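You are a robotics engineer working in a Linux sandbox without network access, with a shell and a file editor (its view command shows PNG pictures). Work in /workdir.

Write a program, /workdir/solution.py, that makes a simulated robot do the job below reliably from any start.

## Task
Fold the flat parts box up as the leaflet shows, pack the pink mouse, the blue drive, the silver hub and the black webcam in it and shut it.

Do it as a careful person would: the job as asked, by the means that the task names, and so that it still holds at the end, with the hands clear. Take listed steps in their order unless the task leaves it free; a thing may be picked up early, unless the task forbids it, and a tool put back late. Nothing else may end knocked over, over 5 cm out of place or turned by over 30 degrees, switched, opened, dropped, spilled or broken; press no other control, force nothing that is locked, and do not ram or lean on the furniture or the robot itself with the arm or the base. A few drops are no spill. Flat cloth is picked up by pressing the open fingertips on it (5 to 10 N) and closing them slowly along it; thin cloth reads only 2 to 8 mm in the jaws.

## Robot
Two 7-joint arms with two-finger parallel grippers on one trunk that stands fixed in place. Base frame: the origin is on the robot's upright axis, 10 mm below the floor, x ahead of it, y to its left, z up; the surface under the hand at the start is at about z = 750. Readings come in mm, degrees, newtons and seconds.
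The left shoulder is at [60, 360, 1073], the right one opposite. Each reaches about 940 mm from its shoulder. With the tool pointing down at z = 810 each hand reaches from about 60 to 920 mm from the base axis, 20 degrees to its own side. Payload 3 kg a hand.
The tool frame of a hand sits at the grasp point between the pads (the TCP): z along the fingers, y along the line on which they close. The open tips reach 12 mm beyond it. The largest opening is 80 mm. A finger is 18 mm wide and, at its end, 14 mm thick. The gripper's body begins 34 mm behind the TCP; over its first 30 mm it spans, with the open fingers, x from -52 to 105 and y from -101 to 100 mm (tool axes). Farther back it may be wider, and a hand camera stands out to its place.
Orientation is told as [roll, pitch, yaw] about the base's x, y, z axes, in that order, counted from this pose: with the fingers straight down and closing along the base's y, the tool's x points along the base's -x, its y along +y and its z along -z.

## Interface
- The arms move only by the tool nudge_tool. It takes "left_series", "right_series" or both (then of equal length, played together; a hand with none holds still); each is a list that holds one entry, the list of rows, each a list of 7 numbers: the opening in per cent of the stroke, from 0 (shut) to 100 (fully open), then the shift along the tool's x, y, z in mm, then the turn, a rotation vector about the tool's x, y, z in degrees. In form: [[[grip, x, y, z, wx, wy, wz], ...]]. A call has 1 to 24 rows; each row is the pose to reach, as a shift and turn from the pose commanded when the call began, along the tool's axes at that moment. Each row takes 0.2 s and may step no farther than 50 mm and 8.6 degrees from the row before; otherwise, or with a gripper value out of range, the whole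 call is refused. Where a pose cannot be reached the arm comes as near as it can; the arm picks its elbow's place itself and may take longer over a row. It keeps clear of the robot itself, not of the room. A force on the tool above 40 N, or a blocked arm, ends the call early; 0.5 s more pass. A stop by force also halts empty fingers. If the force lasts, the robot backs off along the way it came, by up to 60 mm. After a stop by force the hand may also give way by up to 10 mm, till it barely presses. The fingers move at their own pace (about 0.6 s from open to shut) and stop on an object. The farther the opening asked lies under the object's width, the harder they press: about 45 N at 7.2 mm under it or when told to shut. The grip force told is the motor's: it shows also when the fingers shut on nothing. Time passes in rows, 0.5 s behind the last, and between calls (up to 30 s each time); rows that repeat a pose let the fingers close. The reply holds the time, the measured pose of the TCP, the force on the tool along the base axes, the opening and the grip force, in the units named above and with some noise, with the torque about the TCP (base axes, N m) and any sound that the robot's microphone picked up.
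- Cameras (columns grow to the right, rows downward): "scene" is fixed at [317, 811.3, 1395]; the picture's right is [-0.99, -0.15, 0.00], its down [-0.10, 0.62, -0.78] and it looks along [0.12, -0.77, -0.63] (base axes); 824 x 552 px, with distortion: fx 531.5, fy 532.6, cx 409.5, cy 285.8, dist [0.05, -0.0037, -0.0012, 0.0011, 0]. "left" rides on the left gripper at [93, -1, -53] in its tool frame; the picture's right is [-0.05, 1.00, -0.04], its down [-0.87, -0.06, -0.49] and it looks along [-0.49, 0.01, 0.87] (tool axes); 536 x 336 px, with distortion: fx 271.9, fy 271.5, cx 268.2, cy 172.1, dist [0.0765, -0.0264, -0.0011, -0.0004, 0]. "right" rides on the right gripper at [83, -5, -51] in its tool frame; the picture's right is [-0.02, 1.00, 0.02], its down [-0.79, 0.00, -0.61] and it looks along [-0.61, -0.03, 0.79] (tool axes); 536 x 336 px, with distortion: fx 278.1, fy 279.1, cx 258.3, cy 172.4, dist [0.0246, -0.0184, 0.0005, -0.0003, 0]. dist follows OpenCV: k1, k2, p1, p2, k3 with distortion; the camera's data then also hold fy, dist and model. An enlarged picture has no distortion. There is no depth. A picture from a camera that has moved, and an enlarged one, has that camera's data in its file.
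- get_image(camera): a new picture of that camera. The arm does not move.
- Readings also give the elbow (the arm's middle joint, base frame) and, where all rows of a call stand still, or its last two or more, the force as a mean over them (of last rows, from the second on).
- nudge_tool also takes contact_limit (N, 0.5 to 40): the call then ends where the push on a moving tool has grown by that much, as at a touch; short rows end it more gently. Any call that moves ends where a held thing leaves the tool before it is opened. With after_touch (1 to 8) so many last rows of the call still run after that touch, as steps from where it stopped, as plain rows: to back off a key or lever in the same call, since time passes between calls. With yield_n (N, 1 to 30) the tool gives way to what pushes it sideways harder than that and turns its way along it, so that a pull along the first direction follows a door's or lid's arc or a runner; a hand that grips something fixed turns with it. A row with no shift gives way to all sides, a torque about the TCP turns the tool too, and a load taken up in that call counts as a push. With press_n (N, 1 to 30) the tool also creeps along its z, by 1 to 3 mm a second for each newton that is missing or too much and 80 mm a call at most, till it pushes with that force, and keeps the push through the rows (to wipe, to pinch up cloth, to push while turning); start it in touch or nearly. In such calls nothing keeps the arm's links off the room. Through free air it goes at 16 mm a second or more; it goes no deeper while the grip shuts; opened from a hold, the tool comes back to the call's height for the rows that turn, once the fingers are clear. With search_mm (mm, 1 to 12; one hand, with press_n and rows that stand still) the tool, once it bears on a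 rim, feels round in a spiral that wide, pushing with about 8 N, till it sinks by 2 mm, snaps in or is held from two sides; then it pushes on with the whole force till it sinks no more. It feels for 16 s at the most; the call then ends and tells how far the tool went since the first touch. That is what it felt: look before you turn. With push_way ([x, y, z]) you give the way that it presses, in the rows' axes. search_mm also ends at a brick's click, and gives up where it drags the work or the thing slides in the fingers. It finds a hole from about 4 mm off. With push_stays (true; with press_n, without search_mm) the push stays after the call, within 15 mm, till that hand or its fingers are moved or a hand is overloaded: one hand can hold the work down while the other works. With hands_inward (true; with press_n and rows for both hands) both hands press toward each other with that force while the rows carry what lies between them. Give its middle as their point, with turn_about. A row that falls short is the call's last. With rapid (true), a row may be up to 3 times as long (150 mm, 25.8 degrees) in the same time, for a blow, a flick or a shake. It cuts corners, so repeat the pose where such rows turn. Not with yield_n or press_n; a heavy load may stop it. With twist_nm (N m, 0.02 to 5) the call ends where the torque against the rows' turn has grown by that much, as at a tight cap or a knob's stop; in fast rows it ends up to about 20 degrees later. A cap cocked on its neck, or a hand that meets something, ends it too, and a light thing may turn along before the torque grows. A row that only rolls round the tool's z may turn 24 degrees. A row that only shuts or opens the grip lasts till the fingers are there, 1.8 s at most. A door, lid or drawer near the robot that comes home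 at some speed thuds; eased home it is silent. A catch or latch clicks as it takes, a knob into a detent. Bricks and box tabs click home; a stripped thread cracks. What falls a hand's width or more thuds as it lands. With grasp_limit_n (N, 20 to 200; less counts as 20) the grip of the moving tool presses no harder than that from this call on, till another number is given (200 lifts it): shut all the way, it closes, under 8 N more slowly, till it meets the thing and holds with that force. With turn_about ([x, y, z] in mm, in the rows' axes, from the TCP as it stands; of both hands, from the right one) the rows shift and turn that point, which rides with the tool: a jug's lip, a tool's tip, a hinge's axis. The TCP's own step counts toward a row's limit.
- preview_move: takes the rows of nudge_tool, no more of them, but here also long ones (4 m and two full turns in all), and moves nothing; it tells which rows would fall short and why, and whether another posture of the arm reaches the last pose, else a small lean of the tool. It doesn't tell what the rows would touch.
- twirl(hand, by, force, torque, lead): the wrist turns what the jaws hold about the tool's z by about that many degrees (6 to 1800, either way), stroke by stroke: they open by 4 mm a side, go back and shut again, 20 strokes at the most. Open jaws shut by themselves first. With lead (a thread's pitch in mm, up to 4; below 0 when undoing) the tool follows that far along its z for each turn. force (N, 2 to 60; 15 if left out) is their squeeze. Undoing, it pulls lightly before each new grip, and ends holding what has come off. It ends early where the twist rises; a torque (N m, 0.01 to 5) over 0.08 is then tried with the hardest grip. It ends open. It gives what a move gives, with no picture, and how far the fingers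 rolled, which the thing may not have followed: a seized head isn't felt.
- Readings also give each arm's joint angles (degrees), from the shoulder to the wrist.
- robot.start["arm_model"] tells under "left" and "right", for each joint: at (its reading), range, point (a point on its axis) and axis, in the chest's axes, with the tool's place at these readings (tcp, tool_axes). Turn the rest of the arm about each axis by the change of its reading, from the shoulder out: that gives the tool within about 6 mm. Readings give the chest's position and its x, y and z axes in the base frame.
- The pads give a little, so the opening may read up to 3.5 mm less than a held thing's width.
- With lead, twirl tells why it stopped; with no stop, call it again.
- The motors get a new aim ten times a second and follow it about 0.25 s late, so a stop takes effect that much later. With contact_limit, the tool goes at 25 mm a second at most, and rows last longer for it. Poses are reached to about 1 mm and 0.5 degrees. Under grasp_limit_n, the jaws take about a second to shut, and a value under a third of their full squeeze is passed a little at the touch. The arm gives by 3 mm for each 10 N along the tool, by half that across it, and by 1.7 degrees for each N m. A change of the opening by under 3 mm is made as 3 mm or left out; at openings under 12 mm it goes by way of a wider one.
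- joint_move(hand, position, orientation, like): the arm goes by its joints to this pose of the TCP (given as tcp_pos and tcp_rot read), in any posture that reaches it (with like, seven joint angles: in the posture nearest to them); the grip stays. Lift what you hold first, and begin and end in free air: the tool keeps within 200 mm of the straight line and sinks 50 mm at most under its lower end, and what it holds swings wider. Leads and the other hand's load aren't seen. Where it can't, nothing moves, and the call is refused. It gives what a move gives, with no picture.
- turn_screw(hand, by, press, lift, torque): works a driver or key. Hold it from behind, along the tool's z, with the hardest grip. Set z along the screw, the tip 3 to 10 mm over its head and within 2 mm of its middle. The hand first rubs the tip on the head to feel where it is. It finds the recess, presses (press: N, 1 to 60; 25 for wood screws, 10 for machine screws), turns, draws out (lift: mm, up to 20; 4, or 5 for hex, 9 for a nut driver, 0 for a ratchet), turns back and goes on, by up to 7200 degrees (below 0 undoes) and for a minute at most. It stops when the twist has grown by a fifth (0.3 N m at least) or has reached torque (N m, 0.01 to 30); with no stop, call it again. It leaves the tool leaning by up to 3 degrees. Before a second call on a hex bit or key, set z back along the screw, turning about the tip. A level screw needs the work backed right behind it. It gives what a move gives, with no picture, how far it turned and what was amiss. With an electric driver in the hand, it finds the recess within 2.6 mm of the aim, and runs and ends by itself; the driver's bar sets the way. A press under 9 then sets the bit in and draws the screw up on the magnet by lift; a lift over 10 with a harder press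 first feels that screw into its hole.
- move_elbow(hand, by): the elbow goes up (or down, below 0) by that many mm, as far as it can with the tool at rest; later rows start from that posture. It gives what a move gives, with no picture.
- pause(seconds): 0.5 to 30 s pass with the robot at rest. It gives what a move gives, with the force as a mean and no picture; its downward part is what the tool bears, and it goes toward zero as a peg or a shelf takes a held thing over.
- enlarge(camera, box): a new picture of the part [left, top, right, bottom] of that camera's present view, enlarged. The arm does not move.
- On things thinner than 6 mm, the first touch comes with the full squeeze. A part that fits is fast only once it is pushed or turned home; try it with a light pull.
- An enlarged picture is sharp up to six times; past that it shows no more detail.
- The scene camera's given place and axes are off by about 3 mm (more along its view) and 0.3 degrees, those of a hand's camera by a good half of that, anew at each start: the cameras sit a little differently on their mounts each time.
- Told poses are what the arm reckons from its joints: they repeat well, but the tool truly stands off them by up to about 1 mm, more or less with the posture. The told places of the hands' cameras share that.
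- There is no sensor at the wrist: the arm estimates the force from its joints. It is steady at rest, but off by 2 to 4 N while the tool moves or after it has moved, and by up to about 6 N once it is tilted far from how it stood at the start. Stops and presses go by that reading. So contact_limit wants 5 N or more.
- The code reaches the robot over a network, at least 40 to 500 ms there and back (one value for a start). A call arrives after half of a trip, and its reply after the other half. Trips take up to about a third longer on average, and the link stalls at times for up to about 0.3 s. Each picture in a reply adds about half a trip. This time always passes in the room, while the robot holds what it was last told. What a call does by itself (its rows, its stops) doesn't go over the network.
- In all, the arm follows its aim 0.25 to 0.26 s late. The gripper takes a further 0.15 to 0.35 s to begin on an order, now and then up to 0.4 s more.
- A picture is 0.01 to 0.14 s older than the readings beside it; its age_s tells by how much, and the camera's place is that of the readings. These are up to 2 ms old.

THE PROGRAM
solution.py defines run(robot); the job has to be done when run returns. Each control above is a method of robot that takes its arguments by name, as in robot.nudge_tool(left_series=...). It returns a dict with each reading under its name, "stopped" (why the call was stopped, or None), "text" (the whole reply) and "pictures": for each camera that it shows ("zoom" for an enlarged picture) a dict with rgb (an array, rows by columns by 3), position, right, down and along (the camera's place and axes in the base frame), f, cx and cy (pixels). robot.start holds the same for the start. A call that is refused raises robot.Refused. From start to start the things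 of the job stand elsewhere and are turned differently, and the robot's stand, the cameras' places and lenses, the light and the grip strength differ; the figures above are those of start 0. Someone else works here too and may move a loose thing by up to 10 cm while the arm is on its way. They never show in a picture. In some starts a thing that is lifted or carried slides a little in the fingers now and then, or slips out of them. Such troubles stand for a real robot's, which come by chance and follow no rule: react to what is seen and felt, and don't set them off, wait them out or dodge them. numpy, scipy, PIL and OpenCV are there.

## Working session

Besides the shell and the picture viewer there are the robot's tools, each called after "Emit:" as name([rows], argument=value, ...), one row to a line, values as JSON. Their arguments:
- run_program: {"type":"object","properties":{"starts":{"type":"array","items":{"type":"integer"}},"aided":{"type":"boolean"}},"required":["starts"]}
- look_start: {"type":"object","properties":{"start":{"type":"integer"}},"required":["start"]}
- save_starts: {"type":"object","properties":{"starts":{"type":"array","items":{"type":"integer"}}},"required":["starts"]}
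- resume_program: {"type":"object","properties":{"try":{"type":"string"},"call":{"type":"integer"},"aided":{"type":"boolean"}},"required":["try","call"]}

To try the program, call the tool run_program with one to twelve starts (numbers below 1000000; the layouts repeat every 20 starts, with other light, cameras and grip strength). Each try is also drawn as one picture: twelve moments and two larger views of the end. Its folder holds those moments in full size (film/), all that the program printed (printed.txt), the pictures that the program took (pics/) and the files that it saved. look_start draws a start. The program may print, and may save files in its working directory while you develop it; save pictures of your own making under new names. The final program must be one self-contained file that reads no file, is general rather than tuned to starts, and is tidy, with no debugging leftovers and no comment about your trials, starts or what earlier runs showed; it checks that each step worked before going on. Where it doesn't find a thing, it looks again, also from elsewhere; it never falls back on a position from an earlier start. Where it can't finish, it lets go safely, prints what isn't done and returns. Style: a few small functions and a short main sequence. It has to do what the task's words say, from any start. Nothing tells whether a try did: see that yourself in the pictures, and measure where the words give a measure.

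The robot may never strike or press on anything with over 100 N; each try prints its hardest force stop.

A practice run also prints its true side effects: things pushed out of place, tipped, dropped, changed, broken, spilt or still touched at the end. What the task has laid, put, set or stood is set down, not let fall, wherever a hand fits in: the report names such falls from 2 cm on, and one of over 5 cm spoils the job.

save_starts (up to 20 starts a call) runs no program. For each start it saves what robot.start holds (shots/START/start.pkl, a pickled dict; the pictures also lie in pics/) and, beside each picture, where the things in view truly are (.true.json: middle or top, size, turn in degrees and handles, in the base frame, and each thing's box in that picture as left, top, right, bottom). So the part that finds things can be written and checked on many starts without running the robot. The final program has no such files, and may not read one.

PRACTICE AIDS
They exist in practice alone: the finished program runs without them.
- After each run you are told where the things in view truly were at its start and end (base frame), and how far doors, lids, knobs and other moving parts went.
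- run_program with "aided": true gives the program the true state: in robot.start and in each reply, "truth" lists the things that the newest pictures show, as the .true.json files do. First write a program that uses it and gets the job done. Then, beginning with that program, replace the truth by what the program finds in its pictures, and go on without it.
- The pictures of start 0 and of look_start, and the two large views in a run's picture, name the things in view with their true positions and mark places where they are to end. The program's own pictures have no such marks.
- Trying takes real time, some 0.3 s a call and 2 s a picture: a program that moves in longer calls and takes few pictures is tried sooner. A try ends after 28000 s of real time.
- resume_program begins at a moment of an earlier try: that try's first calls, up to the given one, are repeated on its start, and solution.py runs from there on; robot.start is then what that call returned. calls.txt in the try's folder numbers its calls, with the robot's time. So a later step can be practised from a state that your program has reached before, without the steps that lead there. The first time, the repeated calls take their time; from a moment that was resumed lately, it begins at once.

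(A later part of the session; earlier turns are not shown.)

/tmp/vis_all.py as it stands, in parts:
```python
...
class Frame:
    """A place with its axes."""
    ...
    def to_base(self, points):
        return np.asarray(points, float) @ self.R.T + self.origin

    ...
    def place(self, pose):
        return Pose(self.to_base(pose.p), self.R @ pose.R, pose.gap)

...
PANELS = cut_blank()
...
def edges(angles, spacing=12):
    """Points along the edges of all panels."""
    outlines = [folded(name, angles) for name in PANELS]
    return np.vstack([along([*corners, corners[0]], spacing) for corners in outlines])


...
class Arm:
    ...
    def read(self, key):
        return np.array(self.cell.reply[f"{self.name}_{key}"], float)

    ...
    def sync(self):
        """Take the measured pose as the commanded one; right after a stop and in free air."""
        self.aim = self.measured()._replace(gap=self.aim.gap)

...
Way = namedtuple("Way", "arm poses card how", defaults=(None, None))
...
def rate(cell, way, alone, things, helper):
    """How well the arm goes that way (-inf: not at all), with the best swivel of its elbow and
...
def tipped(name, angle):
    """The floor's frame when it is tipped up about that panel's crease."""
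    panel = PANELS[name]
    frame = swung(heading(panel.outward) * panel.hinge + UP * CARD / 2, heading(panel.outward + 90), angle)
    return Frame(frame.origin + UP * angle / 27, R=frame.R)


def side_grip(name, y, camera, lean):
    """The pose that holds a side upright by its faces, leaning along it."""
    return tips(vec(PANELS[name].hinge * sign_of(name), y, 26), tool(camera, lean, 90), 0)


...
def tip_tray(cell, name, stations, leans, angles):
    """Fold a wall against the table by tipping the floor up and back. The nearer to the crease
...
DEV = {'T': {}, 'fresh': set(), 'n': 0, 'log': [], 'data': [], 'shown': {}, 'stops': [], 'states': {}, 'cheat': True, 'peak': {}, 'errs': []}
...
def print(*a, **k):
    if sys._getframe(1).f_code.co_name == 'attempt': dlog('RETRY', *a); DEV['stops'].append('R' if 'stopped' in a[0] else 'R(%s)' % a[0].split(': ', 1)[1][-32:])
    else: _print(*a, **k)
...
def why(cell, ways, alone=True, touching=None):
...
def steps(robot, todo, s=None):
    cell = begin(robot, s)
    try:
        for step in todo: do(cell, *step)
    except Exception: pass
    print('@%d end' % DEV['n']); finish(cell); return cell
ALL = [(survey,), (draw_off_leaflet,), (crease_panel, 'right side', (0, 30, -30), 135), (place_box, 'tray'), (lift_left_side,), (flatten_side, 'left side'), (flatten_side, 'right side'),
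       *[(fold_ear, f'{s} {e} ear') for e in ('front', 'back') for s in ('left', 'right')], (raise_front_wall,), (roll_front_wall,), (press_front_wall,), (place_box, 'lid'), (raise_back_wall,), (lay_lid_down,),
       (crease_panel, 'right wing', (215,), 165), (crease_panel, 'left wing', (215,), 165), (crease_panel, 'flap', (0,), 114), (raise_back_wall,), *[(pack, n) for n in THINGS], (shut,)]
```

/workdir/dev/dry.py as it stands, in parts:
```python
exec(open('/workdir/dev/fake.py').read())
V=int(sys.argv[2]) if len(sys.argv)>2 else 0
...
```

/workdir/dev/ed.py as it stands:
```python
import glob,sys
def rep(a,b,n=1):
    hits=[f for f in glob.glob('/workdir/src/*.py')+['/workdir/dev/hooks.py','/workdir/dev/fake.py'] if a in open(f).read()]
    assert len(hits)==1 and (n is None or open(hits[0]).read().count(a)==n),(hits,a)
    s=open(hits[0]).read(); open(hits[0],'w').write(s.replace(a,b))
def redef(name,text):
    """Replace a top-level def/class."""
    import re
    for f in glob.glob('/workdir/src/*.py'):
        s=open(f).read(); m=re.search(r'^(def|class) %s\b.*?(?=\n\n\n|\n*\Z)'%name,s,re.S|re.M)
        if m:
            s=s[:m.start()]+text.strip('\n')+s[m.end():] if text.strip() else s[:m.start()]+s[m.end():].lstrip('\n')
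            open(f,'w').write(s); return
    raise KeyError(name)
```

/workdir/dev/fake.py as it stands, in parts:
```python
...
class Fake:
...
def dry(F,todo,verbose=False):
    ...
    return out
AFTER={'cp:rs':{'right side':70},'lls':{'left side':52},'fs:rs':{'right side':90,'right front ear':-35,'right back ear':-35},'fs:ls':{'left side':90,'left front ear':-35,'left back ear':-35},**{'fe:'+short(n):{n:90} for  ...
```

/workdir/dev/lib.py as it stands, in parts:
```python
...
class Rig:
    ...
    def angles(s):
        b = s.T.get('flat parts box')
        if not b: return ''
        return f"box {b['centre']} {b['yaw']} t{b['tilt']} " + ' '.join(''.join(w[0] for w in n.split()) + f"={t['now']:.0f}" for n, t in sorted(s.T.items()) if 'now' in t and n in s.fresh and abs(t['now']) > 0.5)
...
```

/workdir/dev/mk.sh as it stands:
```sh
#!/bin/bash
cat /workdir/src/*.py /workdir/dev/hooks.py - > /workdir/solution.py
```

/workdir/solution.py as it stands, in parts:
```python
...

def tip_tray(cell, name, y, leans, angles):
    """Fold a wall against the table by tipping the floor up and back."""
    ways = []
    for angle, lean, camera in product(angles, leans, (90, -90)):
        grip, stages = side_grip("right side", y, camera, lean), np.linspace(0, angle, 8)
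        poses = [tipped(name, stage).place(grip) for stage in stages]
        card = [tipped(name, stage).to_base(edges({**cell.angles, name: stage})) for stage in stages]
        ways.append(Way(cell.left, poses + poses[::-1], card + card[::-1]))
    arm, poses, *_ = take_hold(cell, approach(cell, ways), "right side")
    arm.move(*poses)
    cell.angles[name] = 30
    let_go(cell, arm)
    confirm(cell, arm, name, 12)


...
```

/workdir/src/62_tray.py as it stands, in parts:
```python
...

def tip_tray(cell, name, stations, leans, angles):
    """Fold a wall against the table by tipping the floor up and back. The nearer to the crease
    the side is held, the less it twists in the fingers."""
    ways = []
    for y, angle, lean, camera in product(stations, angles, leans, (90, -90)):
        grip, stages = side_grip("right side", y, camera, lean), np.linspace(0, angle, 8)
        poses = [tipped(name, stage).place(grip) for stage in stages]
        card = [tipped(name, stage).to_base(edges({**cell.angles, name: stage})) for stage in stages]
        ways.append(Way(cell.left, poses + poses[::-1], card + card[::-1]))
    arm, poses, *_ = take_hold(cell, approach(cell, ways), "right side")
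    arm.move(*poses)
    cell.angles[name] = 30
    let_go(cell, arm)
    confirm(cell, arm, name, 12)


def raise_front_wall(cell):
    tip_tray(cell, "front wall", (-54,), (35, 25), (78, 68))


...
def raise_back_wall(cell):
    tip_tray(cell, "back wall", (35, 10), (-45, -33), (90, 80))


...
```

```bash
cd /workdir && kill -- -$(cat /tmp/bash_jobs.1000/d7019d03c201/pid); export OMP_NUM_THREADS=1; cat > /tmp/e.py <<'E'
exec(open('/workdir/dev/fake.py').read())
F=Fake(3); c=F.cell; c.box=Frame((527,153,c.box.origin[2]),-2); arm=c.left; none=np.zeros((0,3))
def test(name,ys,leans,angs):
  for y,angle,lean,camera in product(ys,angs,leans,(90,-90)):
    grip,st=side_grip("right side",y,camera,lean),np.linspace(0,angle,8)
    poses=[tipped(name,s).place(grip) for s in st]; card=[tipped(name,s).to_base(edges({**c.angles,name:s})) for s in st]
    DEV['log']=[]; why(c,[Way(arm,poses,card)]); print(y,angle,lean,camera,'%.0f'%rate(c,Way(arm,poses,card),True,none,())[0],DEV['log'][0].split('|')[0][7:],DEV['log'][0][-10:])
c.angles.update({n:90 for n in PANELS if 'ear' in n or 'side' in n})
test('front wall',(-54,-35),(35,25,15),(78,68))
c.angles.update({'front wall':90,'wall top':90,'inner wall':90,'right wing':90,'left wing':90,'flap':60}); c.box=Frame((540,153,c.box.origin[2]),-14)
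test('back wall',(35,10),(-45,-33),(90,80))
E
time python3 /tmp/e.py
```

```text
-54 78 35 90 -inf  j2@9:41 rm@9:76 ot@9:76 cd@4:-9   dq30 th99
-54 78 35 -90 -inf  j7@9:-15 rm@9:76 ot@9:76 cd@9:-2  dq354 th99
-54 78 25 90 -inf  j4@9:31 rm@9:68 ot@9:68 cd@4:-9   dq26 th99
-54 78 25 -90 -inf  j7@8:-15 rm@9:68 ot@9:68 cd@4:6  dq353 th99
-54 78 15 90 19  j4@9:17 rm@9:58 ot@9:58 cd@7:5   dq23 th83
-54 78 15 -90 -inf  j7@7:-15 rm@9:58 ot@9:58 cd@9:-2  dq353 th83
-54 68 35 90 -inf  j2@9:48 rm@9:85 ot@9:85 cd@4:-9   dq30 th99
-54 68 35 -90 -inf  j7@9:-15 rm@9:85 ot@9:85 cd@4:-2  dq355 th99
-54 68 25 90 -inf  j2@9:42 rm@9:79 ot@9:79 cd@4:-9   dq26 th99
-54 68 25 -90 -inf  j7@8:-15 rm@9:79 ot@9:79 cd@4:6  dq355 th99
-54 68 15 90 19  j4@9:33 rm@9:71 ot@9:71 cd@6:5   dq23 th99
-54 68 15 -90 -inf  j7@7:-15 rm@9:71 ot@9:71 cd@9:7  dq355 th99
-35 78 35 90 -inf  j4@9:43 rm@9:88 ot@9:88 cd@3:-12   dq30 th99
-35 78 35 -90 -inf  j7@9:-15 rm@9:88 ot@9:88 cd@2:-4  dq353 th99
-35 78 25 90 -inf  j4@9:33 rm@9:80 ot@9:80 cd@4:-11   dq25 th99
-35 78 25 -90 -inf  j7@8:-16 rm@9:80 ot@9:80 cd@4:5  dq353 th99
-35 78 15 90 19  j4@9:21 rm@9:70 ot@9:70 cd@4:5   dq22 th99
-35 78 15 -90 -inf  j7@7:-16 rm@9:70 ot@9:70 cd@9:3  dq352 th99
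-35 68 35 90 -inf  j2@9:51 rm@9:97 ot@9:97 cd@9:-12   dq30 th99
-35 68 35 -90 -inf  j7@9:-15 rm@9:97 ot@9:97 cd@4:-4  dq355 th99
-35 68 25 90 -inf  j2@9:45 rm@9:91 ot@9:91 cd@4:-11   dq25 th99
-35 68 25 -90 -inf  j7@9:-15 rm@9:91 ot@9:91 cd@4:5  dq355 th99
-35 68 15 90 19  j4@9:36 rm@9:83 ot@9:83 cd@4:5   dq22 th99
-35 68 15 -90 -inf  j7@8:-15 rm@9:83 ot@9:83 cd@9:12  dq355 th99
35 90 -45 90 -inf  j2@2:48 rm@2:84 ot@2:84 cd@9:-13   dq39 th99
35 90 -45 -90 -inf  j7@2:-10 rm@2:84 ot@2:84 cd@5:-12  dq354 th99
35 90 -33 90 -inf  j2@9:46 rm@2:89 ot@2:89 cd@8:-8   dq33 th99
35 90 -33 -90 -inf  j7@2:-4 rm@2:89 ot@2:89 cd@8:-14   dq33 th99
35 80 -45 90 -inf  j2@2:48 rm@2:84 ot@2:84 cd@7:-11   dq39 th99
35 80 -45 -90 -inf  j7@2:-10 rm@2:84 ot@2:84 cd@6:-12  dq354 th99
35 80 -33 90 -inf  j2@9:52 rm@2:89 ot@2:89 cd@9:-14   dq33 th99
35 80 -33 -90 -inf  j7@2:-4 rm@2:89 ot@2:89 cd@5:-14   dq33 th99
10 90 -45 90 -inf  j2@2:47 rm@2:83 ot@2:83 cd@8:-12   dq38 th99
10 90 -45 -90 -inf  j7@2:-10 rm@2:83 ot@2:83 cd@7:-11  dq354 th99
10 90 -33 90 -inf  j2@9:50 rm@2:89 ot@2:89 cd@9:-12   dq31 th99
10 90 -33 -90 -inf  j7@2:-5 rm@2:89 ot@2:89 cd@4:-7   dq31 th99
10 80 -45 90 -inf  j2@2:47 rm@2:83 ot@2:83 cd@6:-12   dq38 th99
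10 80 -45 -90 -inf  j7@2:-10 rm@2:83 ot@2:83 cd@8:-11  dq355 th99
10 80 -33 90 -4  j2@2:53 rm@2:89 ot@2:89 cd@7:-1   dq31 th99
10 80 -33 -90 -inf  j7@2:-5 rm@2:89 ot@2:89 cd@3:-7   dq31 th99bash: kill: (-11060) - No such process

real	0m4.710s
user	0m4.283s
sys	0m0.129s
```

```bash
cd /workdir && export OMP_NUM_THREADS=1; sed -i 's/product(ys,angs,leans,(90,-90))/product(ys,angs,leans,(90,))/; s/^test(.front.*//; s/^test(.back.*/test("back wall",(40,25,10,-20),(-36,-28,-20),(90,80,72))/; s/print(y,angle.*/print(y,angle,lean,DEV["log"][0].split("|")[0].split()[-1],end=" | ")/' /tmp/e.py; python3 /tmp/e.py; grep -A14 "===== raise_back" runs/101_start26/log.txt runs/101_start37/log.txt -h | grep "way\|tip_tray"
```

```text
40 90 -36 cd@8:-9 | 40 90 -28 cd@9:-14 | 40 90 -20 cd@7:-11 | 40 80 -36 cd@9:-15 | 40 80 -28 cd@9:-9 | 40 80 -20 cd@8:-15 | 40 72 -36 cd@5:-5 | 40 72 -28 cd@9:-12 | 40 72 -20 cd@9:-11 | 25 90 -36 cd@9:-14 | 25 90 -28 cd@8:-9 | 25 90 -20 cd@8:-15 | 25 80 -36 cd@8:-6 | 25 80 -28 cd@9:-11 | 25 80 -20 cd@9:-10 | 25 72 -36 cd@3:-6 | 25 72 -28 cd@9:-3 | 25 72 -20 cd@9:-12 | 10 90 -36 cd@9:-8 | 10 90 -28 cd@9:-15 | 10 90 -20 cd@9:-8 | 10 80 -36 cd@7:-3 | 10 80 -28 cd@9:-4 | 10 80 -20 cd@9:-13 | 10 72 -36 cd@3:-3 | 10 72 -28 cd@3:3 | 10 72 -20 cd@9:-4 | -20 90 -36 cd@7:-1 | -20 90 -28 cd@9:5 | -20 90 -20 cd@9:-6 | -20 80 -36 cd@3:-1 | -20 80 -28 cd@7:5 | -20 80 -20 cd@9:10 | -20 72 -36 cd@3:-1 | -20 72 -28 cd@6:5 | -20 72 -20 cd@6:12 |    way 2 of 8
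#432 tip_tray l 102,99,108 ln61 F-0,-3,4 g2.8:24N box+1,+80,-0.4 TILT77 bw=77
#433 tip_tray l 102,-19,29 ln25 F2,4,6 g2.8:24N box+0,+3,+0.6 TILT3 bw=28
   way 6 of 8
#731 tip_tray l 102,12,81 ln9 F0,1,1 g2.8:24N box+1,+15,-0.3 TILT34 bw=32
#732 tip_tray l 102,-19,26 ln25 F-0,1,0 g2.8:24N bw=20
   way 2 of 8
#406 tip_tray l 101,98,108 ln61 F-1,-1,4 g2.7:38N box-0,+76,-0.6 TILT84 bw=81 l=2
#407 tip_tray l 102,-20,28 ln25 F0,0,4 g2.7:38N TILT1 bw=28
   way 6 of 8
#683 tip_tray l 102,11,80 ln9 F-1,1,-0 g2.7:38N box+0,+15,-0.4 TILT34 bw=34
#684 tip_tray l 103,-20,27 ln25 F-0,-0,2 g2.7:38N box+1,+2,-0.4 bw=19
```

```bash
cd /workdir && export OMP_NUM_THREADS=1 && python3 - <<'E'
import sys; sys.path.insert(0,'dev')
from ed import *
rep('(-54,), (35, 25), (78, 68))','-52, (17, 10), (78, 68))')
rep('(35, 10), (-45, -33), (90, 80))','-20, (-28, -22), (90, 80))')
rep("def tip_tray(cell, name, stations, leans, angles):","def tip_tray(cell, name, y, leans, angles):")
rep("for y, angle, lean, camera in product(stations, angles, leans, (90, -90)):","for angle, lean, camera in product(angles, leans, (90, -90)):")
E
cat > /tmp/f.py <<'E'
exec(open('/workdir/dev/fake.py').read())
P=[(458,199,-5),(528,150,-3),(564,135,-3),(527,153,-2),(641,217,-12),(539,201,-3),(541,213,-1),(489,163,4),(514,149,-4),(449,270,7),(530,221,-1),(527,208,-2),(445,311,13),(533,202,-2),(466,149,4),(556,209,0),(517,207,-2),(533,148,-3),(455,321,13),(516,254,-1)]
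for n,p in enumerate(P):
    F=Fake(n); c=F.cell; c.box=Frame((*p[:2],c.box.origin[2]),p[2]); c.angles.update({n:90 for n in PANELS if 'ear' in n or 'side' in n})
    for a in c.arms: a.sync()
    print(n,dry(F,[(raise_front_wall,)]),[l.split()[1] for l in DEV['log'] if ' way' in l][:1],end=' ')
E
python3 /tmp/f.py; dev/mk.sh <<'E'
def run(robot): steps(robot, ALL)
E
```

```text
0 [] ['6'] 1 [] ['2'] 2 [] ['4'] 3 [] ['2'] 4 [] ['6'] 5 [] ['2'] 6 [] ['2'] 7 [] ['2'] 8 [] ['2'] 9 [] ['2'] 10 [] ['4'] 11 [] ['2'] 12 [] ['2'] 13 [] ['2'] 14 [] ['2'] 15 [] ['2'] 16 [] ['2'] 17 [] ['6'] 18 [] ['2'] 19 [] ['2'] 
```

Emit:
run_program(starts=[35,22,32,20,38], aided=true)

```text
start 35: the program ran to its end; ended at 1660 s after 896 calls; force stops 2, the hardest at 45 N; side effects: none; picture: runs/103_start35/film.png
truly, at the start (base frame, mm): flat parts box middle [583.0, 200.0, 748.0], turned 56.0 degrees; pink mouse middle [664.0, -153.0, 760.0], turned 27.0 degrees; flat parts box inside top [581.0, 201.0, 749.0], turned 56.0 degrees; blue drive middle [748.0, -90.0, 755.0], turned -114.0 degrees; silver hub middle [642.0, -46.0, 756.0], turned 67.0 degrees; black webcam middle [508.0, -176.0, 759.0], turned 42.0 degrees; flat parts box back wall middle [497.0, 259.0, 748.0], turned to -0.0 degrees (shut 90.0, open 0.0); flat parts box left back ear middle [427.0, 156.0, 748.0], turned to 0.0 degrees (shut 90.0, open 0.0); flat parts box left side middle [513.0, 97.0, 748.0], turned to 0.0 degrees (shut 90.0, open 0.0); flat parts box lid middle [415.0, 315.0, 748.0], turned to -0.0 degrees (shut 90.0, open 0.0); flat parts box right back ear middle [567.0, 361.0, 748.0], turned to 0.0 degrees (shut 90.0, open 0.0); flat parts box right side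 middle [653.0, 302.0, 748.0], turned to -0.0 degrees (shut 90.0, open 0.0); flat parts box left lid wing middle [348.0, 222.0, 748.0], turned to 0.0 degrees (shut 90.0, open 0.0); flat parts box front wall middle [669.0, 141.0, 748.0], turned to -0.0 degrees (shut 90.0, open 0.0); flat parts box wall top middle [690.0, 126.0, 748.0], turned to -0.0 degrees (shut 90.0, open 0.0); flat parts box left front ear middle [601.0, 37.0, 748.0], turned to 0.0 degrees (shut 90.0, open 0.0)
truly, at the end (base frame, mm): flat parts box middle [546.0, 186.0, 748.0], turned -3.0 degrees; pink mouse middle [495.0, 155.0, 763.0], turned 49.0 degrees; flat parts box inside top [546.0, 187.0, 749.0], turned -3.0 degrees; blue drive middle [528.0, 219.0, 758.0], turned -168.0 degrees; silver hub middle [610.0, 185.0, 759.0], turned 107.0 degrees; black webcam middle [565.0, 153.0, 762.0], turned 130.0 degrees; flat parts box inner wall middle [541.0, 94.0, 791.0], turned to 64.6 degrees (shut 90.0, open 0.0); flat parts box lid flap middle [556.0, 375.0, 902.0], turned to 68.3 degrees (shut 90.0, open 0.0); flat parts box wall top middle [540.0, 72.0, 782.0], turned to 57.6 degrees (shut 90.0, open 0.0); flat parts box left side middle [444.0, 191.0, 770.0], turned to 88.7 degrees (shut 90.0, open 0.0); flat parts box left front ear middle [469.0, 109.0, 771.0], turned to 85.2 degrees (shut 90.0, open 0.0); flat parts box right side middle [647.0, 180.0, 770.0], turned to 91.1 degrees (shut 90.0, open 0.0); flat parts box right front ear middle [614.0, 103.0, 770.0], turned to 87.8 degrees (shut 90.0, open 0.0); flat parts box front wall middle [541.0, 88.0, 763.0], turned to 43.0 degrees (shut 90.0, open 0.0); flat parts box lid middle [555.0, 349.0, 822.0], turned to 51.2 degrees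 (shut 90.0, open 0.0); flat parts box left lid wing middle [458.0, 341.0, 833.0], turned to 92.1 degrees (shut 90.0, open 0.0)
truly, parts that move: flat parts box back wall turns from 90 (shut) to 0 (open) degrees: -0 at the start, -1.5 to 90.7 on the way, 9.3 at the end; flat parts box left back ear turns from 90 (shut) to 0 (open) degrees: 0 at the start, -46.1 to 141.9 on the way, 87.2 at the end; flat parts box left side turns from 90 (shut) to 0 (open) degrees: 0 at the start, 0 to 154.1 on the way, 88.7 at the end; flat parts box lid turns from 90 (shut) to 0 (open) degrees: -0 at the start, -2.1 to 107.4 on the way, 51.2 at the end; flat parts box right back ear turns from 90 (shut) to 0 (open) degrees: 0 at the start, -78.8 to 166 on the way, 89.5 at the end; flat parts box right side turns from 90 (shut) to 0 (open) degrees: -0 at the start, -0 to 163 on the way, 91.1 at the end; flat parts box left lid wing turns from 90 (shut) to 0 (open) degrees: 0 at the start, 0 to 157.7 on the way, 92.1 at the end; flat parts box front wall turns from 90 (shut) to 0 (open) degrees: -0 at the start, -1.4 to 91 on the way, 43 at the end
@0 survey  
@27 draw_off_lea  
@27 crease_panel rs rs=75 e2:0,2:13,1:31,2!:37,1:37,1:75 #90 roll_edge 40 N  R 
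@131 place_box t e1 
@143 lift_left_si ls=46 e1,2 
@170 flatten_side ls lbe=-23 lfe=-23 ls=88 e1,1 
@198 flatten_side rs rbe=-40 rfe=-40 rs=95 e4,2rbe+9 
@229 fold_ear lfe lfe=84 ls=77 rs=90 e0,2 
@255 fold_ear rfe rfe=87 e1,2 
@280 fold_ear lbe lbe=87 ls=89 e1lbe+7,0ls-11 
@306 fold_ear rbe rbe=90 rs=85 e2,2 
@333 raise_front_ fw=29 rs=90 e4lfe+11,3 
@350 roll_front_w fw=90 iw=108 lfe=90 rfe=90 wt=70 e1 
@391 press_front_ e0 
@402 place_box l e1 
@416 raise_back_w bw=26 e1,1 
@433 lay_lid_down bw=2 e3 
@452 crease_panel rw bw=10 rw=94 e0rw-6:1,2:18,1:42,2:94 
@536 crease_panel lw lfe=86 lw=92 e2:0,2:17,2:37,2:92 
@620 crease_panel f f=70 iw=64 e1:1,2:18,2:39,1:70 
@694 raise_back_w bw=23 fw=52 wt=54 e23!fw+38,5,3 
@715 pack pm fw=48 epm(-2,-1,-90),2,pm(-3,0,83) #727 set_down the force on the tool changed by as much 
@733 pack bd ebd(-2,-1,0),2,pm(-2,2,89),bd(1,-1,1) 
@750 pack sh esh>6(0,0,0),3,pm(-2,2,-90),bd(1,-1,1),sh(0,1,-2) 
@767 pack bw ebw(-1,-1,0),2,pm(-1,3,83),bd(1,-1,1),sh(1,-1,-2),bw>6(-5,0,-7) #778 set_down the force on the tool changed by as much 
@784 shut bw=9 fw=43 l=51 e3,2l-40f-7,4l-19f+8,14!bw+81l+39fw+47f+22,2 #815 tuck_flap 45 N  R #845 tuck_flap the arm was blocked (forearm on the othe R #846 rise the arm was blocked (forearm on the othe R(the lid springs back) FAIL the lid springs back
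@896 end

start 22: the program ran to its end; ended at 716 s after 364 calls; force stops 0; side effects: none; picture: runs/103_start22/film.png
truly, at the start (base frame, mm): flat parts box middle [616.0, 100.0, 738.0], turned 21.0 degrees; pink mouse middle [461.0, -157.0, 752.0], turned -139.0 degrees; flat parts box inside top [616.0, 102.0, 740.0], turned 21.0 degrees; blue drive middle [570.0, -201.0, 745.0], turned -138.0 degrees; silver hub middle [607.0, -281.0, 745.0], turned -22.0 degrees; black webcam middle [425.0, -291.0, 750.0], turned -49.0 degrees; flat parts box back wall middle [580.0, 198.0, 738.0], turned to -0.0 degrees (shut 90.0, open 0.0); flat parts box left back ear middle [464.0, 153.0, 738.0], turned to 0.0 degrees (shut 90.0, open 0.0); flat parts box left side middle [500.0, 56.0, 738.0], turned to 0.0 degrees (shut 90.0, open 0.0); flat parts box lid middle [545.0, 290.0, 738.0], turned to -0.0 degrees (shut 90.0, open 0.0); flat parts box left lid wing middle [437.0, 253.0, 738.0], turned to 0.0 degrees (shut 90.0, open 0.0); flat parts box left front ear middle [538.0, -44.0, 738.0], turned to -0.0 degrees (shut 90.0, open 0.0); flat parts box right back ear middle [696.0, 241.0, 738.0], turned to 0.0 degrees (shut 90.0, open 0.0); flat parts box right side middle [733.0, 144.0, 738.0], turned to 0.0 degrees (shut 90.0, open 0.0); flat parts box front wall middle [653.0, 2.0, 738.0], turned to -0.0 degrees (shut 90.0, open 0.0); flat parts box right lid wing middle [651.0, 333.0, 738.0], turned to 0.0 degrees (shut 90.0, open 0.0)
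truly, at the end (base frame, mm): flat parts box middle [569.0, 118.0, 739.0], turned -8.0 degrees; pink mouse middle [461.0, -157.0, 752.0], turned -139.0 degrees; flat parts box inside top [570.0, 120.0, 740.0], turned -8.0 degrees; blue drive middle [570.0, -201.0, 745.0], turned -138.0 degrees; silver hub middle [607.0, -281.0, 745.0], turned -22.0 degrees; black webcam middle [425.0, -291.0, 750.0], turned -49.0 degrees; flat parts box front wall middle [556.0, 15.0, 739.0], turned to 0.7 degrees (shut 90.0, open 0.0); flat parts box wall top middle [552.0, -11.0, 739.0], turned to 1.3 degrees (shut 90.0, open 0.0); flat parts box left front ear middle [487.0, 50.0, 761.0], turned to 89.1 degrees (shut 90.0, open 0.0); flat parts box right front ear middle [631.0, 29.0, 761.0], turned to 86.3 degrees (shut 90.0, open 0.0); flat parts box inner wall middle [549.0, -36.0, 741.0], turned to 1.3 degrees (shut 90.0, open 0.0); flat parts box left side middle [469.0, 131.0, 761.0], turned to 89.9 degrees (shut 90.0, open 0.0); flat parts box right side middle [670.0, 105.0, 761.0], turned to 90.1 degrees (shut 90.0, open 0.0); flat parts box right back ear middle [655.0, 186.0, 761.0], turned to 89.4 degrees (shut 90.0, open 0.0); flat parts box left back ear middle [504.0, 207.0, 761.0], turned to 86.4 degrees (shut 90.0, open 0.0); flat parts box back wall middle [583.0, 222.0, 739.0], turned to -0.0 degrees (shut 90.0, open 0.0)
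truly, parts that move: flat parts box back wall turns from 90 (shut) to 0 (open) degrees: -0 at the start, -0.2 to 5.7 on the way, -0 at the end; flat parts box left back ear turns from 90 (shut) to 0 (open) degrees: 0 at the start, -67.4 to 142.1 on the way, 86.4 at the end; flat parts box left side turns from 90 (shut) to 0 (open) degrees: 0 at the start, 0 to 158.9 on the way, 89.9 at the end; flat parts box lid turns from 90 (shut) to 0 (open) degrees: -0 at the start, -0.1 to 10.8 on the way, 0 at the end; flat parts box left lid wing turns from 90 (shut) to 0 (open) degrees: 0 at the start, 0 to 0 on the way, 0 at the end; flat parts box left front ear turns from 90 (shut) to 0 (open) degrees: -0 at the start, -63.3 to 171.1 on the way, 89.1 at the end; flat parts box right back ear turns from 90 (shut) to 0 (open) degrees: 0 at the start, -78.8 to 167.5 on the way, 89.4 at the end; flat parts box right side turns from 90 (shut) to 0 (open) degrees: 0 at the start, 0 to 163 on the way, 90.1 at the end
@0 survey  
@25 draw_off_lea  
@25 crease_panel rs rs=74 e2:0,1:13,1:30,2:74 
@109 place_box t e2 
@121 lift_left_si ls=46 e1,2 
@148 flatten_side ls lbe=-33 lfe=-31 ls=93 e4,1 
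@178 flatten_side rs rbe=-40 rfe=-40 rs=95 e1,0 
@209 fold_ear lfe lfe=90 ls=82 rs=90 e1,1 
@235 fold_ear rfe rfe=87 e2,2 
@260 fold_ear lbe lbe=87 ls=90 e0,1 
@286 fold_ear rbe rbe=90 rs=86 e1,1 
@313 raise_front_ rs=90 e5,2,3,2,1,3 R(the front wall springs back) R(the front wall springs back) R(the front wall springs back) FAIL the front wall springs back
@364 end

start 32: the program ran to its end; ended at 1387 s after 858 calls; force stops 3, the hardest at 55 N; side effects: none; picture: runs/103_start32/film.png
truly, at the start (base frame, mm): flat parts box middle [391.0, 219.0, 740.0], turned 3.0 degrees; pink mouse middle [449.0, -101.0, 755.0], turned -125.0 degrees; flat parts box inside top [391.0, 221.0, 741.0], turned 3.0 degrees; blue drive middle [458.0, -7.0, 747.0], turned -22.0 degrees; silver hub middle [618.0, -48.0, 747.0], turned -4.0 degrees; black webcam middle [589.0, 109.0, 752.0], turned 20.0 degrees; flat parts box right back ear middle [510.0, 328.0, 740.0], turned to 0.0 degrees (shut 90.0, open 0.0); flat parts box right lid wing middle [495.0, 430.0, 740.0], turned to 0.0 degrees (shut 90.0, open 0.0); box leaflet middle [767.0, 303.0, 871.0], turned -76.0 degrees; flat parts box right side middle [515.0, 225.0, 740.0], turned to 0.0 degrees (shut 90.0, open 0.0); flat parts box back wall middle [386.0, 323.0, 740.0], turned to -0.0 degrees (shut 90.0, open 0.0); flat parts box lid middle [381.0, 422.0, 740.0], turned to 0.0 degrees (shut 90.0, open 0.0); flat parts box lid flap middle [377.0, 516.0, 740.0], turned to 0.0 degrees (shut 90.0, open 0.0); flat parts box right front ear middle [520.0, 118.0, 740.0], turned to -0.0 degrees (shut 90.0, open 0.0); flat parts box left lid wing middle [267.0, 420.0, 740.0], turned to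 0.0 degrees (shut 90.0, open 0.0); flat parts box left back ear middle [262.0, 317.0, 740.0], turned to 0.0 degrees (shut 90.0, open 0.0)
truly, at the end (base frame, mm): flat parts box inside top [401.0, 359.0, 741.0], turned -3.0 degrees; flat parts box back wall middle [405.0, 440.0, 763.0], turned to 87.3 degrees (shut 90.0, open 0.0); flat parts box lid middle [401.0, 365.0, 782.0], turned to 95.1 degrees (shut 90.0, open 0.0); flat parts box right lid wing middle [498.0, 358.0, 764.0], turned to 89.1 degrees (shut 90.0, open 0.0); flat parts box right side middle [502.0, 353.0, 763.0], turned to 90.5 degrees (shut 90.0, open 0.0); flat parts box left lid wing middle [303.0, 367.0, 764.0], turned to 87.7 degrees (shut 90.0, open 0.0); flat parts box left side middle [299.0, 363.0, 763.0], turned to 90.1 degrees (shut 90.0, open 0.0); flat parts box wall top middle [397.0, 279.0, 785.0], turned to 88.1 degrees (shut 90.0, open 0.0); flat parts box lid flap middle [397.0, 288.0, 760.0], turned to 84.4 degrees (shut 90.0, open 0.0); flat parts box inner wall middle [397.0, 283.0, 763.0], turned to 91.1 degrees (shut 90.0, open 0.0); flat parts box front wall middle [396.0, 276.0, 763.0], turned to 89.4 degrees (shut 90.0, open 0.0); box leaflet middle [767.0, 303.0, 871.0], turned -76.0 degrees
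truly, parts that move: flat parts box right back ear turns from 90 (shut) to 0 (open) degrees: 0 at the start, -76.9 to 168.8 on the way, 89.4 at the end; flat parts box right lid wing turns from 90 (shut) to 0 (open) degrees: 0 at the start, 0 to 155.2 on the way, 89.1 at the end; flat parts box right side turns from 90 (shut) to 0 (open) degrees: 0 at the start, 0 to 162.7 on the way, 90.5 at the end; flat parts box back wall turns from 90 (shut) to 0 (open) degrees: -0 at the start, -1.5 to 90.6 on the way, 87.3 at the end; flat parts box lid turns from 90 (shut) to 0 (open) degrees: 0 at the start, -2.3 to 95.2 on the way, 95.1 at the end; flat parts box lid flap turns from 90 (shut) to 0 (open) degrees: 0 at the start, 0 to 125.6 on the way, 84.4 at the end; flat parts box right front ear turns from 90 (shut) to 0 (open) degrees: -0 at the start, -76.6 to 138.7 on the way, 89.6 at the end; flat parts box left lid wing turns from 90 (shut) to 0 (open) degrees: 0 at the start, 0 to 152.7 on the way, 87.7 at the end
@0 survey  
@27 draw_off_lea  
@27 crease_panel rs rs=70 e1:0,1:14,1:30,1:70 
@112 place_box t e0 
@124 lift_left_si ls=46 e1,2 
@152 flatten_side ls lbe=-34 lfe=-33 ls=92 e1,0 
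@183 flatten_side rs rbe=-37 rfe=-36 rs=93 e1,2 
@213 fold_ear lfe lfe=88 ls=80 e1,2lfe+6 
@239 fold_ear rfe rfe=87 e2,2lfe+10 
@264 fold_ear lbe lbe=87 ls=90 e2,1,0ls+40 #279 descend 55 N  R 
@309 fold_ear rbe rbe=88 rs=80 e1,2 
@337 raise_front_ fw=31 rs=90 e2,2rs-9 
@354 roll_front_w fw=90 iw=102 rfe=90 wt=77 e1 
@395 press_front_ iw=91 wt=88 e1 
@406 place_box l e2 
@420 raise_back_w bw=28 e3,2 
@437 lay_lid_down bw=2 e3 
@456 crease_panel rw bw=10 rw=90 e2:1,2:17,1:37,2rw+6:90 
@542 crease_panel lw lw=88 e1:0,2:13,2:36,2lw+17:88 
@624 crease_panel f f=65 e1:1,2:17,1:36,3:65 #664 roll_edge 44 N  R 
@697 raise_back_w bw=20 e2,2!,1,0 #708 tip_tray 50 N  R 
@731 pack pm epm(-1,0,88),pm(-1,-0,-89),1,pm(-2,-1,71) R(ound no way there; nothing moved) #759 set_down the force on the tool changed by as much 
@765 pack bd ebd(2,-0,-1),1,pm(-2,-1,71),bd(4,-0,0) #777 set_down the force on the tool changed by as much 
@783 pack sh esh(-2,-0,-1),1,pm(-2,-1,71),bd(4,-0,0),sh(-2,-0,0) #794 set_down the force on the tool changed by as much 
@800 pack bw ebw(1,1,2),0,pm(-2,1,-82),bd(2,-2,3),sh(-2,-0,0),bw>6(-5,5,2) 
@818 shut bw=87 f=84 lbe=89 l=95 e1,1 
@858 end

start 20: the program ran to its end; ended at 1413 s after 887 calls; force stops 7, the hardest at 56 N; side effects: none; picture: runs/103_start20/film.png
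truly, at the start (base frame, mm): flat parts box middle [424.0, 130.0, 751.0], turned -9.0 degrees; pink mouse middle [537.0, -290.0, 766.0], turned 94.0 degrees; flat parts box inside top [424.0, 132.0, 753.0], turned -9.0 degrees; blue drive middle [433.0, -289.0, 758.0], turned -172.0 degrees; silver hub middle [449.0, -140.0, 758.0], turned -151.0 degrees; black webcam middle [539.0, -172.0, 763.0], turned -101.0 degrees; box leaflet middle [754.0, 41.0, 882.0], turned -108.0 degrees; flat parts box right back ear middle [563.0, 213.0, 751.0], turned to 0.0 degrees (shut 90.0, open 0.0); flat parts box right side middle [547.0, 111.0, 751.0], turned to 0.0 degrees (shut 90.0, open 0.0); flat parts box right lid wing middle [569.0, 316.0, 751.0], turned to 0.0 degrees (shut 90.0, open 0.0); flat parts box right front ear middle [530.0, 5.0, 751.0], turned to -0.0 degrees (shut 90.0, open 0.0); flat parts box back wall middle [440.0, 233.0, 751.0], turned to -0.0 degrees (shut 90.0, open 0.0); flat parts box lid middle [456.0, 331.0, 751.0], turned to 0.0 degrees (shut 90.0, open 0.0); flat parts box front wall middle [408.0, 27.0, 751.0], turned to -0.0 degrees (shut 90.0, open 0.0); flat parts box wall top middle [404.0, 2.0, 751.0], turned to -0.0 degrees (shut 90.0, open 0.0); flat parts box inner wall middle [400.0, -23.0, 751.0], turned to 0.0 degrees (shut 90.0, open 0.0)
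truly, at the end (base frame, mm): flat parts box middle [455.0, 142.0, 751.0], turned -19.0 degrees; pink mouse middle [401.0, 143.0, 769.0], turned 27.0 degrees; flat parts box inside top [455.0, 144.0, 753.0], turned -19.0 degrees; blue drive middle [451.0, 196.0, 761.0], turned 161.0 degrees; silver hub middle [516.0, 148.0, 761.0], turned -81.0 degrees; black webcam middle [468.0, 110.0, 766.0], turned -64.0 degrees; flat parts box lid flap middle [511.0, 309.0, 935.0], turned to 50.1 degrees (shut 90.0, open 0.0); flat parts box lid middle [502.0, 283.0, 850.0], turned to 20.1 degrees (shut 90.0, open 0.0); flat parts box left lid wing middle [407.0, 301.0, 861.0], turned to 92.7 degrees (shut 90.0, open 0.0); flat parts box right lid wing middle [594.0, 238.0, 861.0], turned to 75.1 degrees (shut 90.0, open 0.0); flat parts box wall top middle [430.0, 68.0, 796.0], turned to 88.7 degrees (shut 90.0, open 0.0); flat parts box front wall middle [429.0, 65.0, 774.0], turned to 89.3 degrees (shut 90.0, open 0.0); flat parts box inner wall middle [431.0, 71.0, 774.0], turned to 90.4 degrees (shut 90.0, open 0.0); flat parts box right back ear middle [552.0, 192.0, 774.0], turned to 89.4 degrees (shut 90.0, open 0.0); flat parts box back wall middle [486.0, 235.0, 767.0], turned to 43.2 degrees (shut 90.0, open 0.0); flat parts box left back ear middle [408.0, 242.0, 773.0], turned to 87.0 degrees (shut 90.0, open 0.0)
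truly, parts that move: flat parts box right back ear turns from 90 (shut) to 0 (open) degrees: 0 at the start, -78.8 to 171.4 on the way, 89.4 at the end; flat parts box right side turns from 90 (shut) to 0 (open) degrees: 0 at the start, 0 to 163 on the way, 89 at the end; flat parts box right lid wing turns from 90 (shut) to 0 (open) degrees: 0 at the start, 0 to 143.8 on the way, 75.1 at the end; flat parts box right front ear turns from 90 (shut) to 0 (open) degrees: -0 at the start, -78.7 to 141.2 on the way, 89.6 at the end; flat parts box back wall turns from 90 (shut) to 0 (open) degrees: -0 at the start, -1.7 to 90.7 on the way, 43.2 at the end; flat parts box lid turns from 90 (shut) to 0 (open) degrees: 0 at the start, -2.7 to 43 on the way, 20.1 at the end; flat parts box front wall turns from 90 (shut) to 0 (open) degrees: -0 at the start, -1.8 to 90.8 on the way, 89.3 at the end; flat parts box wall top turns from 90 (shut) to 0 (open) degrees: -0 at the start, -0 to 98.2 on the way, 88.7 at the end
@0 survey  #10 feel_tabl 40 N  R 
@38 draw_off_lea  
@38 crease_panel rs rs=74 e1:0,1:7,1:10,1:14,0:30,1:74 #76 roll_edge 49 N  R 
@160 place_box t e1 
@172 lift_left_si ls=46 e2,1 
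@200 flatten_side ls lbe=-35 lfe=-33 ls=92 e2,2 
@231 flatten_side rs rbe=-38 rfe=-38 rs=94 e2,1 
@261 fold_ear lfe lfe=90 ls=81 rs=90 e1,2 
@287 fold_ear rfe rfe=87 e2,2,2 #297 reach 50 N  R 
@325 fold_ear lbe lbe=87 ls=90 e1,2 
@351 fold_ear rbe rbe=89 rs=86 e3,1 
@378 raise_front_ fw=25 rs=90 e7,2 
@395 roll_front_w fw=90 iw=99 rfe=90 wt=80 e2 
@436 press_front_ iw=89 wt=90 e1 
@447 place_box l e1 
@461 raise_back_w bw=27 e2,2 
@478 lay_lid_down bw=2 e1 
@497 crease_panel rw bw=10 rw=82 e2:1,2:15,2:34,1:82 
@580 crease_panel lw lw=93 e3:0,3:14,3:32,2:93 #619 roll_edge 56 N  R 
@660 crease_panel f f=59 e1:1,1:17,1:35,2:59 
@734 raise_back_w bw=20 e1,1 
@751 pack pm epm(-1,0,-89),0,pm(1,0,-86) 
@769 pack bd ebd(1,1,-1),0,pm(1,0,-86),bd(1,-2,2) 
@786 pack sh esh(-1,0,2),0,pm(1,0,-86),bd(1,-2,2),sh(0,-0,0) 
@803 pack bw ebw(-3,3,1),0,pm(-1,1,-86),bd(1,-2,2),sh(0,-0,0),bw(-3,4,-1) 
@820 shut bw=91 f=50 lbe=90 l=20 rw=75 e1,0,1!f+22,1 #838 swing_lid 46 N  R #859 swing_lid 47 N  R #885 swing_lid 52 N  R FAIL the left arm stopped in row 5 (left hand): the force on the tool passe
@887 end

start 38: the program ran to its end; ended at 1473 s after 826 calls; force stops 1, the hardest at 40 N; side effects: none; picture: runs/103_start38/film.png
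truly, at the start (base frame, mm): flat parts box middle [489.0, 289.0, 749.0], turned 3.0 degrees; pink mouse middle [360.0, 57.0, 763.0], turned -171.0 degrees; flat parts box inside top [489.0, 291.0, 750.0], turned 3.0 degrees; blue drive middle [541.0, 39.0, 755.0], turned -10.0 degrees; silver hub middle [467.0, -138.0, 756.0], turned 119.0 degrees; black webcam middle [627.0, 33.0, 760.0], turned -67.0 degrees; flat parts box back wall middle [483.0, 394.0, 749.0], turned to -0.0 degrees (shut 90.0, open 0.0); flat parts box right side middle [613.0, 296.0, 749.0], turned to 0.0 degrees (shut 90.0, open 0.0); flat parts box right back ear middle [607.0, 400.0, 749.0], turned to 0.0 degrees (shut 90.0, open 0.0); flat parts box front wall middle [494.0, 185.0, 749.0], turned to -0.0 degrees (shut 90.0, open 0.0); flat parts box left side middle [365.0, 283.0, 749.0], turned to 0.0 degrees (shut 90.0, open 0.0); flat parts box left back ear middle [360.0, 386.0, 749.0], turned to 0.0 degrees (shut 90.0, open 0.0); flat parts box lid middle [478.0, 492.0, 749.0], turned to 0.0 degrees (shut 90.0, open 0.0); flat parts box wall top middle [496.0, 159.0, 749.0], turned to -0.0 degrees (shut 90.0, open 0.0); flat parts box right front ear middle [618.0, 189.0, 749.0], turned to -0.0 degrees (shut 90.0, open 0.0); flat parts box inner wall middle [497.0, 134.0, 749.0], turned to 0.0 degrees (shut 90.0, open 0.0)
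truly, at the end (base frame, mm): flat parts box middle [443.0, 249.0, 749.0], turned -8.0 degrees; pink mouse middle [388.0, 239.0, 766.0], turned -145.0 degrees; flat parts box inside top [443.0, 251.0, 750.0], turned -8.0 degrees; blue drive middle [428.0, 299.0, 758.0], turned -8.0 degrees; silver hub middle [501.0, 267.0, 759.0], turned 108.0 degrees; black webcam middle [566.0, 120.0, 762.0], turned -85.0 degrees; flat parts box right side middle [543.0, 235.0, 771.0], turned to 90.3 degrees (shut 90.0, open 0.0); flat parts box wall top middle [432.0, 171.0, 794.0], turned to 87.6 degrees (shut 90.0, open 0.0); flat parts box front wall middle [431.0, 168.0, 771.0], turned to 89.4 degrees (shut 90.0, open 0.0); flat parts box inner wall middle [432.0, 175.0, 772.0], turned to 91.5 degrees (shut 90.0, open 0.0); flat parts box lid flap middle [481.0, 516.0, 831.0], turned to 68.3 degrees (shut 90.0, open 0.0); flat parts box right back ear middle [529.0, 316.0, 771.0], turned to 88.8 degrees (shut 90.0, open 0.0); box leaflet middle [808.0, 173.0, 880.0], turned -78.0 degrees; flat parts box left lid wing middle [375.0, 455.0, 805.0], turned to 93.3 degrees (shut 90.0, open 0.0); flat parts box lid middle [471.0, 444.0, 788.0], turned to -0.6 degrees (shut 90.0, open 0.0); flat parts box right lid wing middle [566.0, 427.0, 805.0], turned to 91.7 degrees (shut 90.0, open 0.0)
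truly, parts that move: flat parts box back wall turns from 90 (shut) to 0 (open) degrees: -0 at the start, -1.5 to 82.7 on the way, 19.2 at the end; flat parts box right side turns from 90 (shut) to 0 (open) degrees: 0 at the start, 0 to 162.9 on the way, 90.3 at the end; flat parts box right back ear turns from 90 (shut) to 0 (open) degrees: 0 at the start, -78.8 to 170.9 on the way, 88.8 at the end; flat parts box front wall turns from 90 (shut) to 0 (open) degrees: -0 at the start, -0.5 to 90.7 on the way, 89.4 at the end; flat parts box left side turns from 90 (shut) to 0 (open) degrees: 0 at the start, 0 to 160.1 on the way, 90.3 at the end; flat parts box left back ear turns from 90 (shut) to 0 (open) degrees: 0 at the start, -71 to 140.8 on the way, 86 at the end; flat parts box lid turns from 90 (shut) to 0 (open) degrees: 0 at the start, -2.4 to 11.2 on the way, -0.6 at the end; flat parts box wall top turns from 90 (shut) to 0 (open) degrees: -0 at the start, -0 to 98.1 on the way, 87.6 at the end
@0 survey  
@26 draw_off_lea  
@35 crease_panel rs rs=65 e1:0,2:15,2:30,2:65 
@120 place_box t e2,2 #129 take_hold 40 N  R 
@143 lift_left_si ls=46 e1,1 
@172 flatten_side ls lbe=-35 lfe=-34 ls=93 e2,1 
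@203 flatten_side rs rbe=-39 rfe=-39 rs=94 e1,2 
@233 fold_ear lfe lfe=90 ls=81 rs=90 e2,1 
@259 fold_ear rfe rfe=87 e1,1 
@284 fold_ear lbe lbe=87 ls=90 e0,1 
@310 fold_ear rbe rbe=90 rs=86 e2,1 
@337 raise_front_ fw=30 rs=90 e5,1 
@354 roll_front_w fw=90 iw=102 rfe=90 wt=77 e2 
@395 press_front_ iw=90 wt=89 e1 
@406 place_box l e1 
@420 raise_back_w bw=29 e1,1 
@437 lay_lid_down bw=2 e2 
@456 crease_panel rw bw=10 rw=92 e2:1,2:18,2:39,3:92 
@539 crease_panel lw lw=93 e2:1,2:17,2:38,2:93 
@620 crease_panel f f=68 e2:1,3:18,1:37,1:68 
@699 raise_back_w bw=19 e1,0 
@716 pack pm epm(3,-0,-90),1,pm(2,-1,-85) 
@734 pack bd ebd(1,-1,-1),1,pm(1,-0,-85),bd(0,1,4) 
@751 pack sh esh(2,-0,-1),sh!>97(4,0,-3),sh(3,-1,-3),1,pm(1,0,-85),bd(0,0,1),sh(1,-1,0) R(silver hub is not in the fingers) 
@785 pack bw ebw(0,3,2),bw!>109(-2,-0,3),bw(-2,0,-3),bw(-4,0,-3) R(ack webcam is not in the fingers) R(ack webcam is not in the fingers) R(ack webcam is not in the fingers) FAIL the black webcam is not in the fingers
@826 end
```

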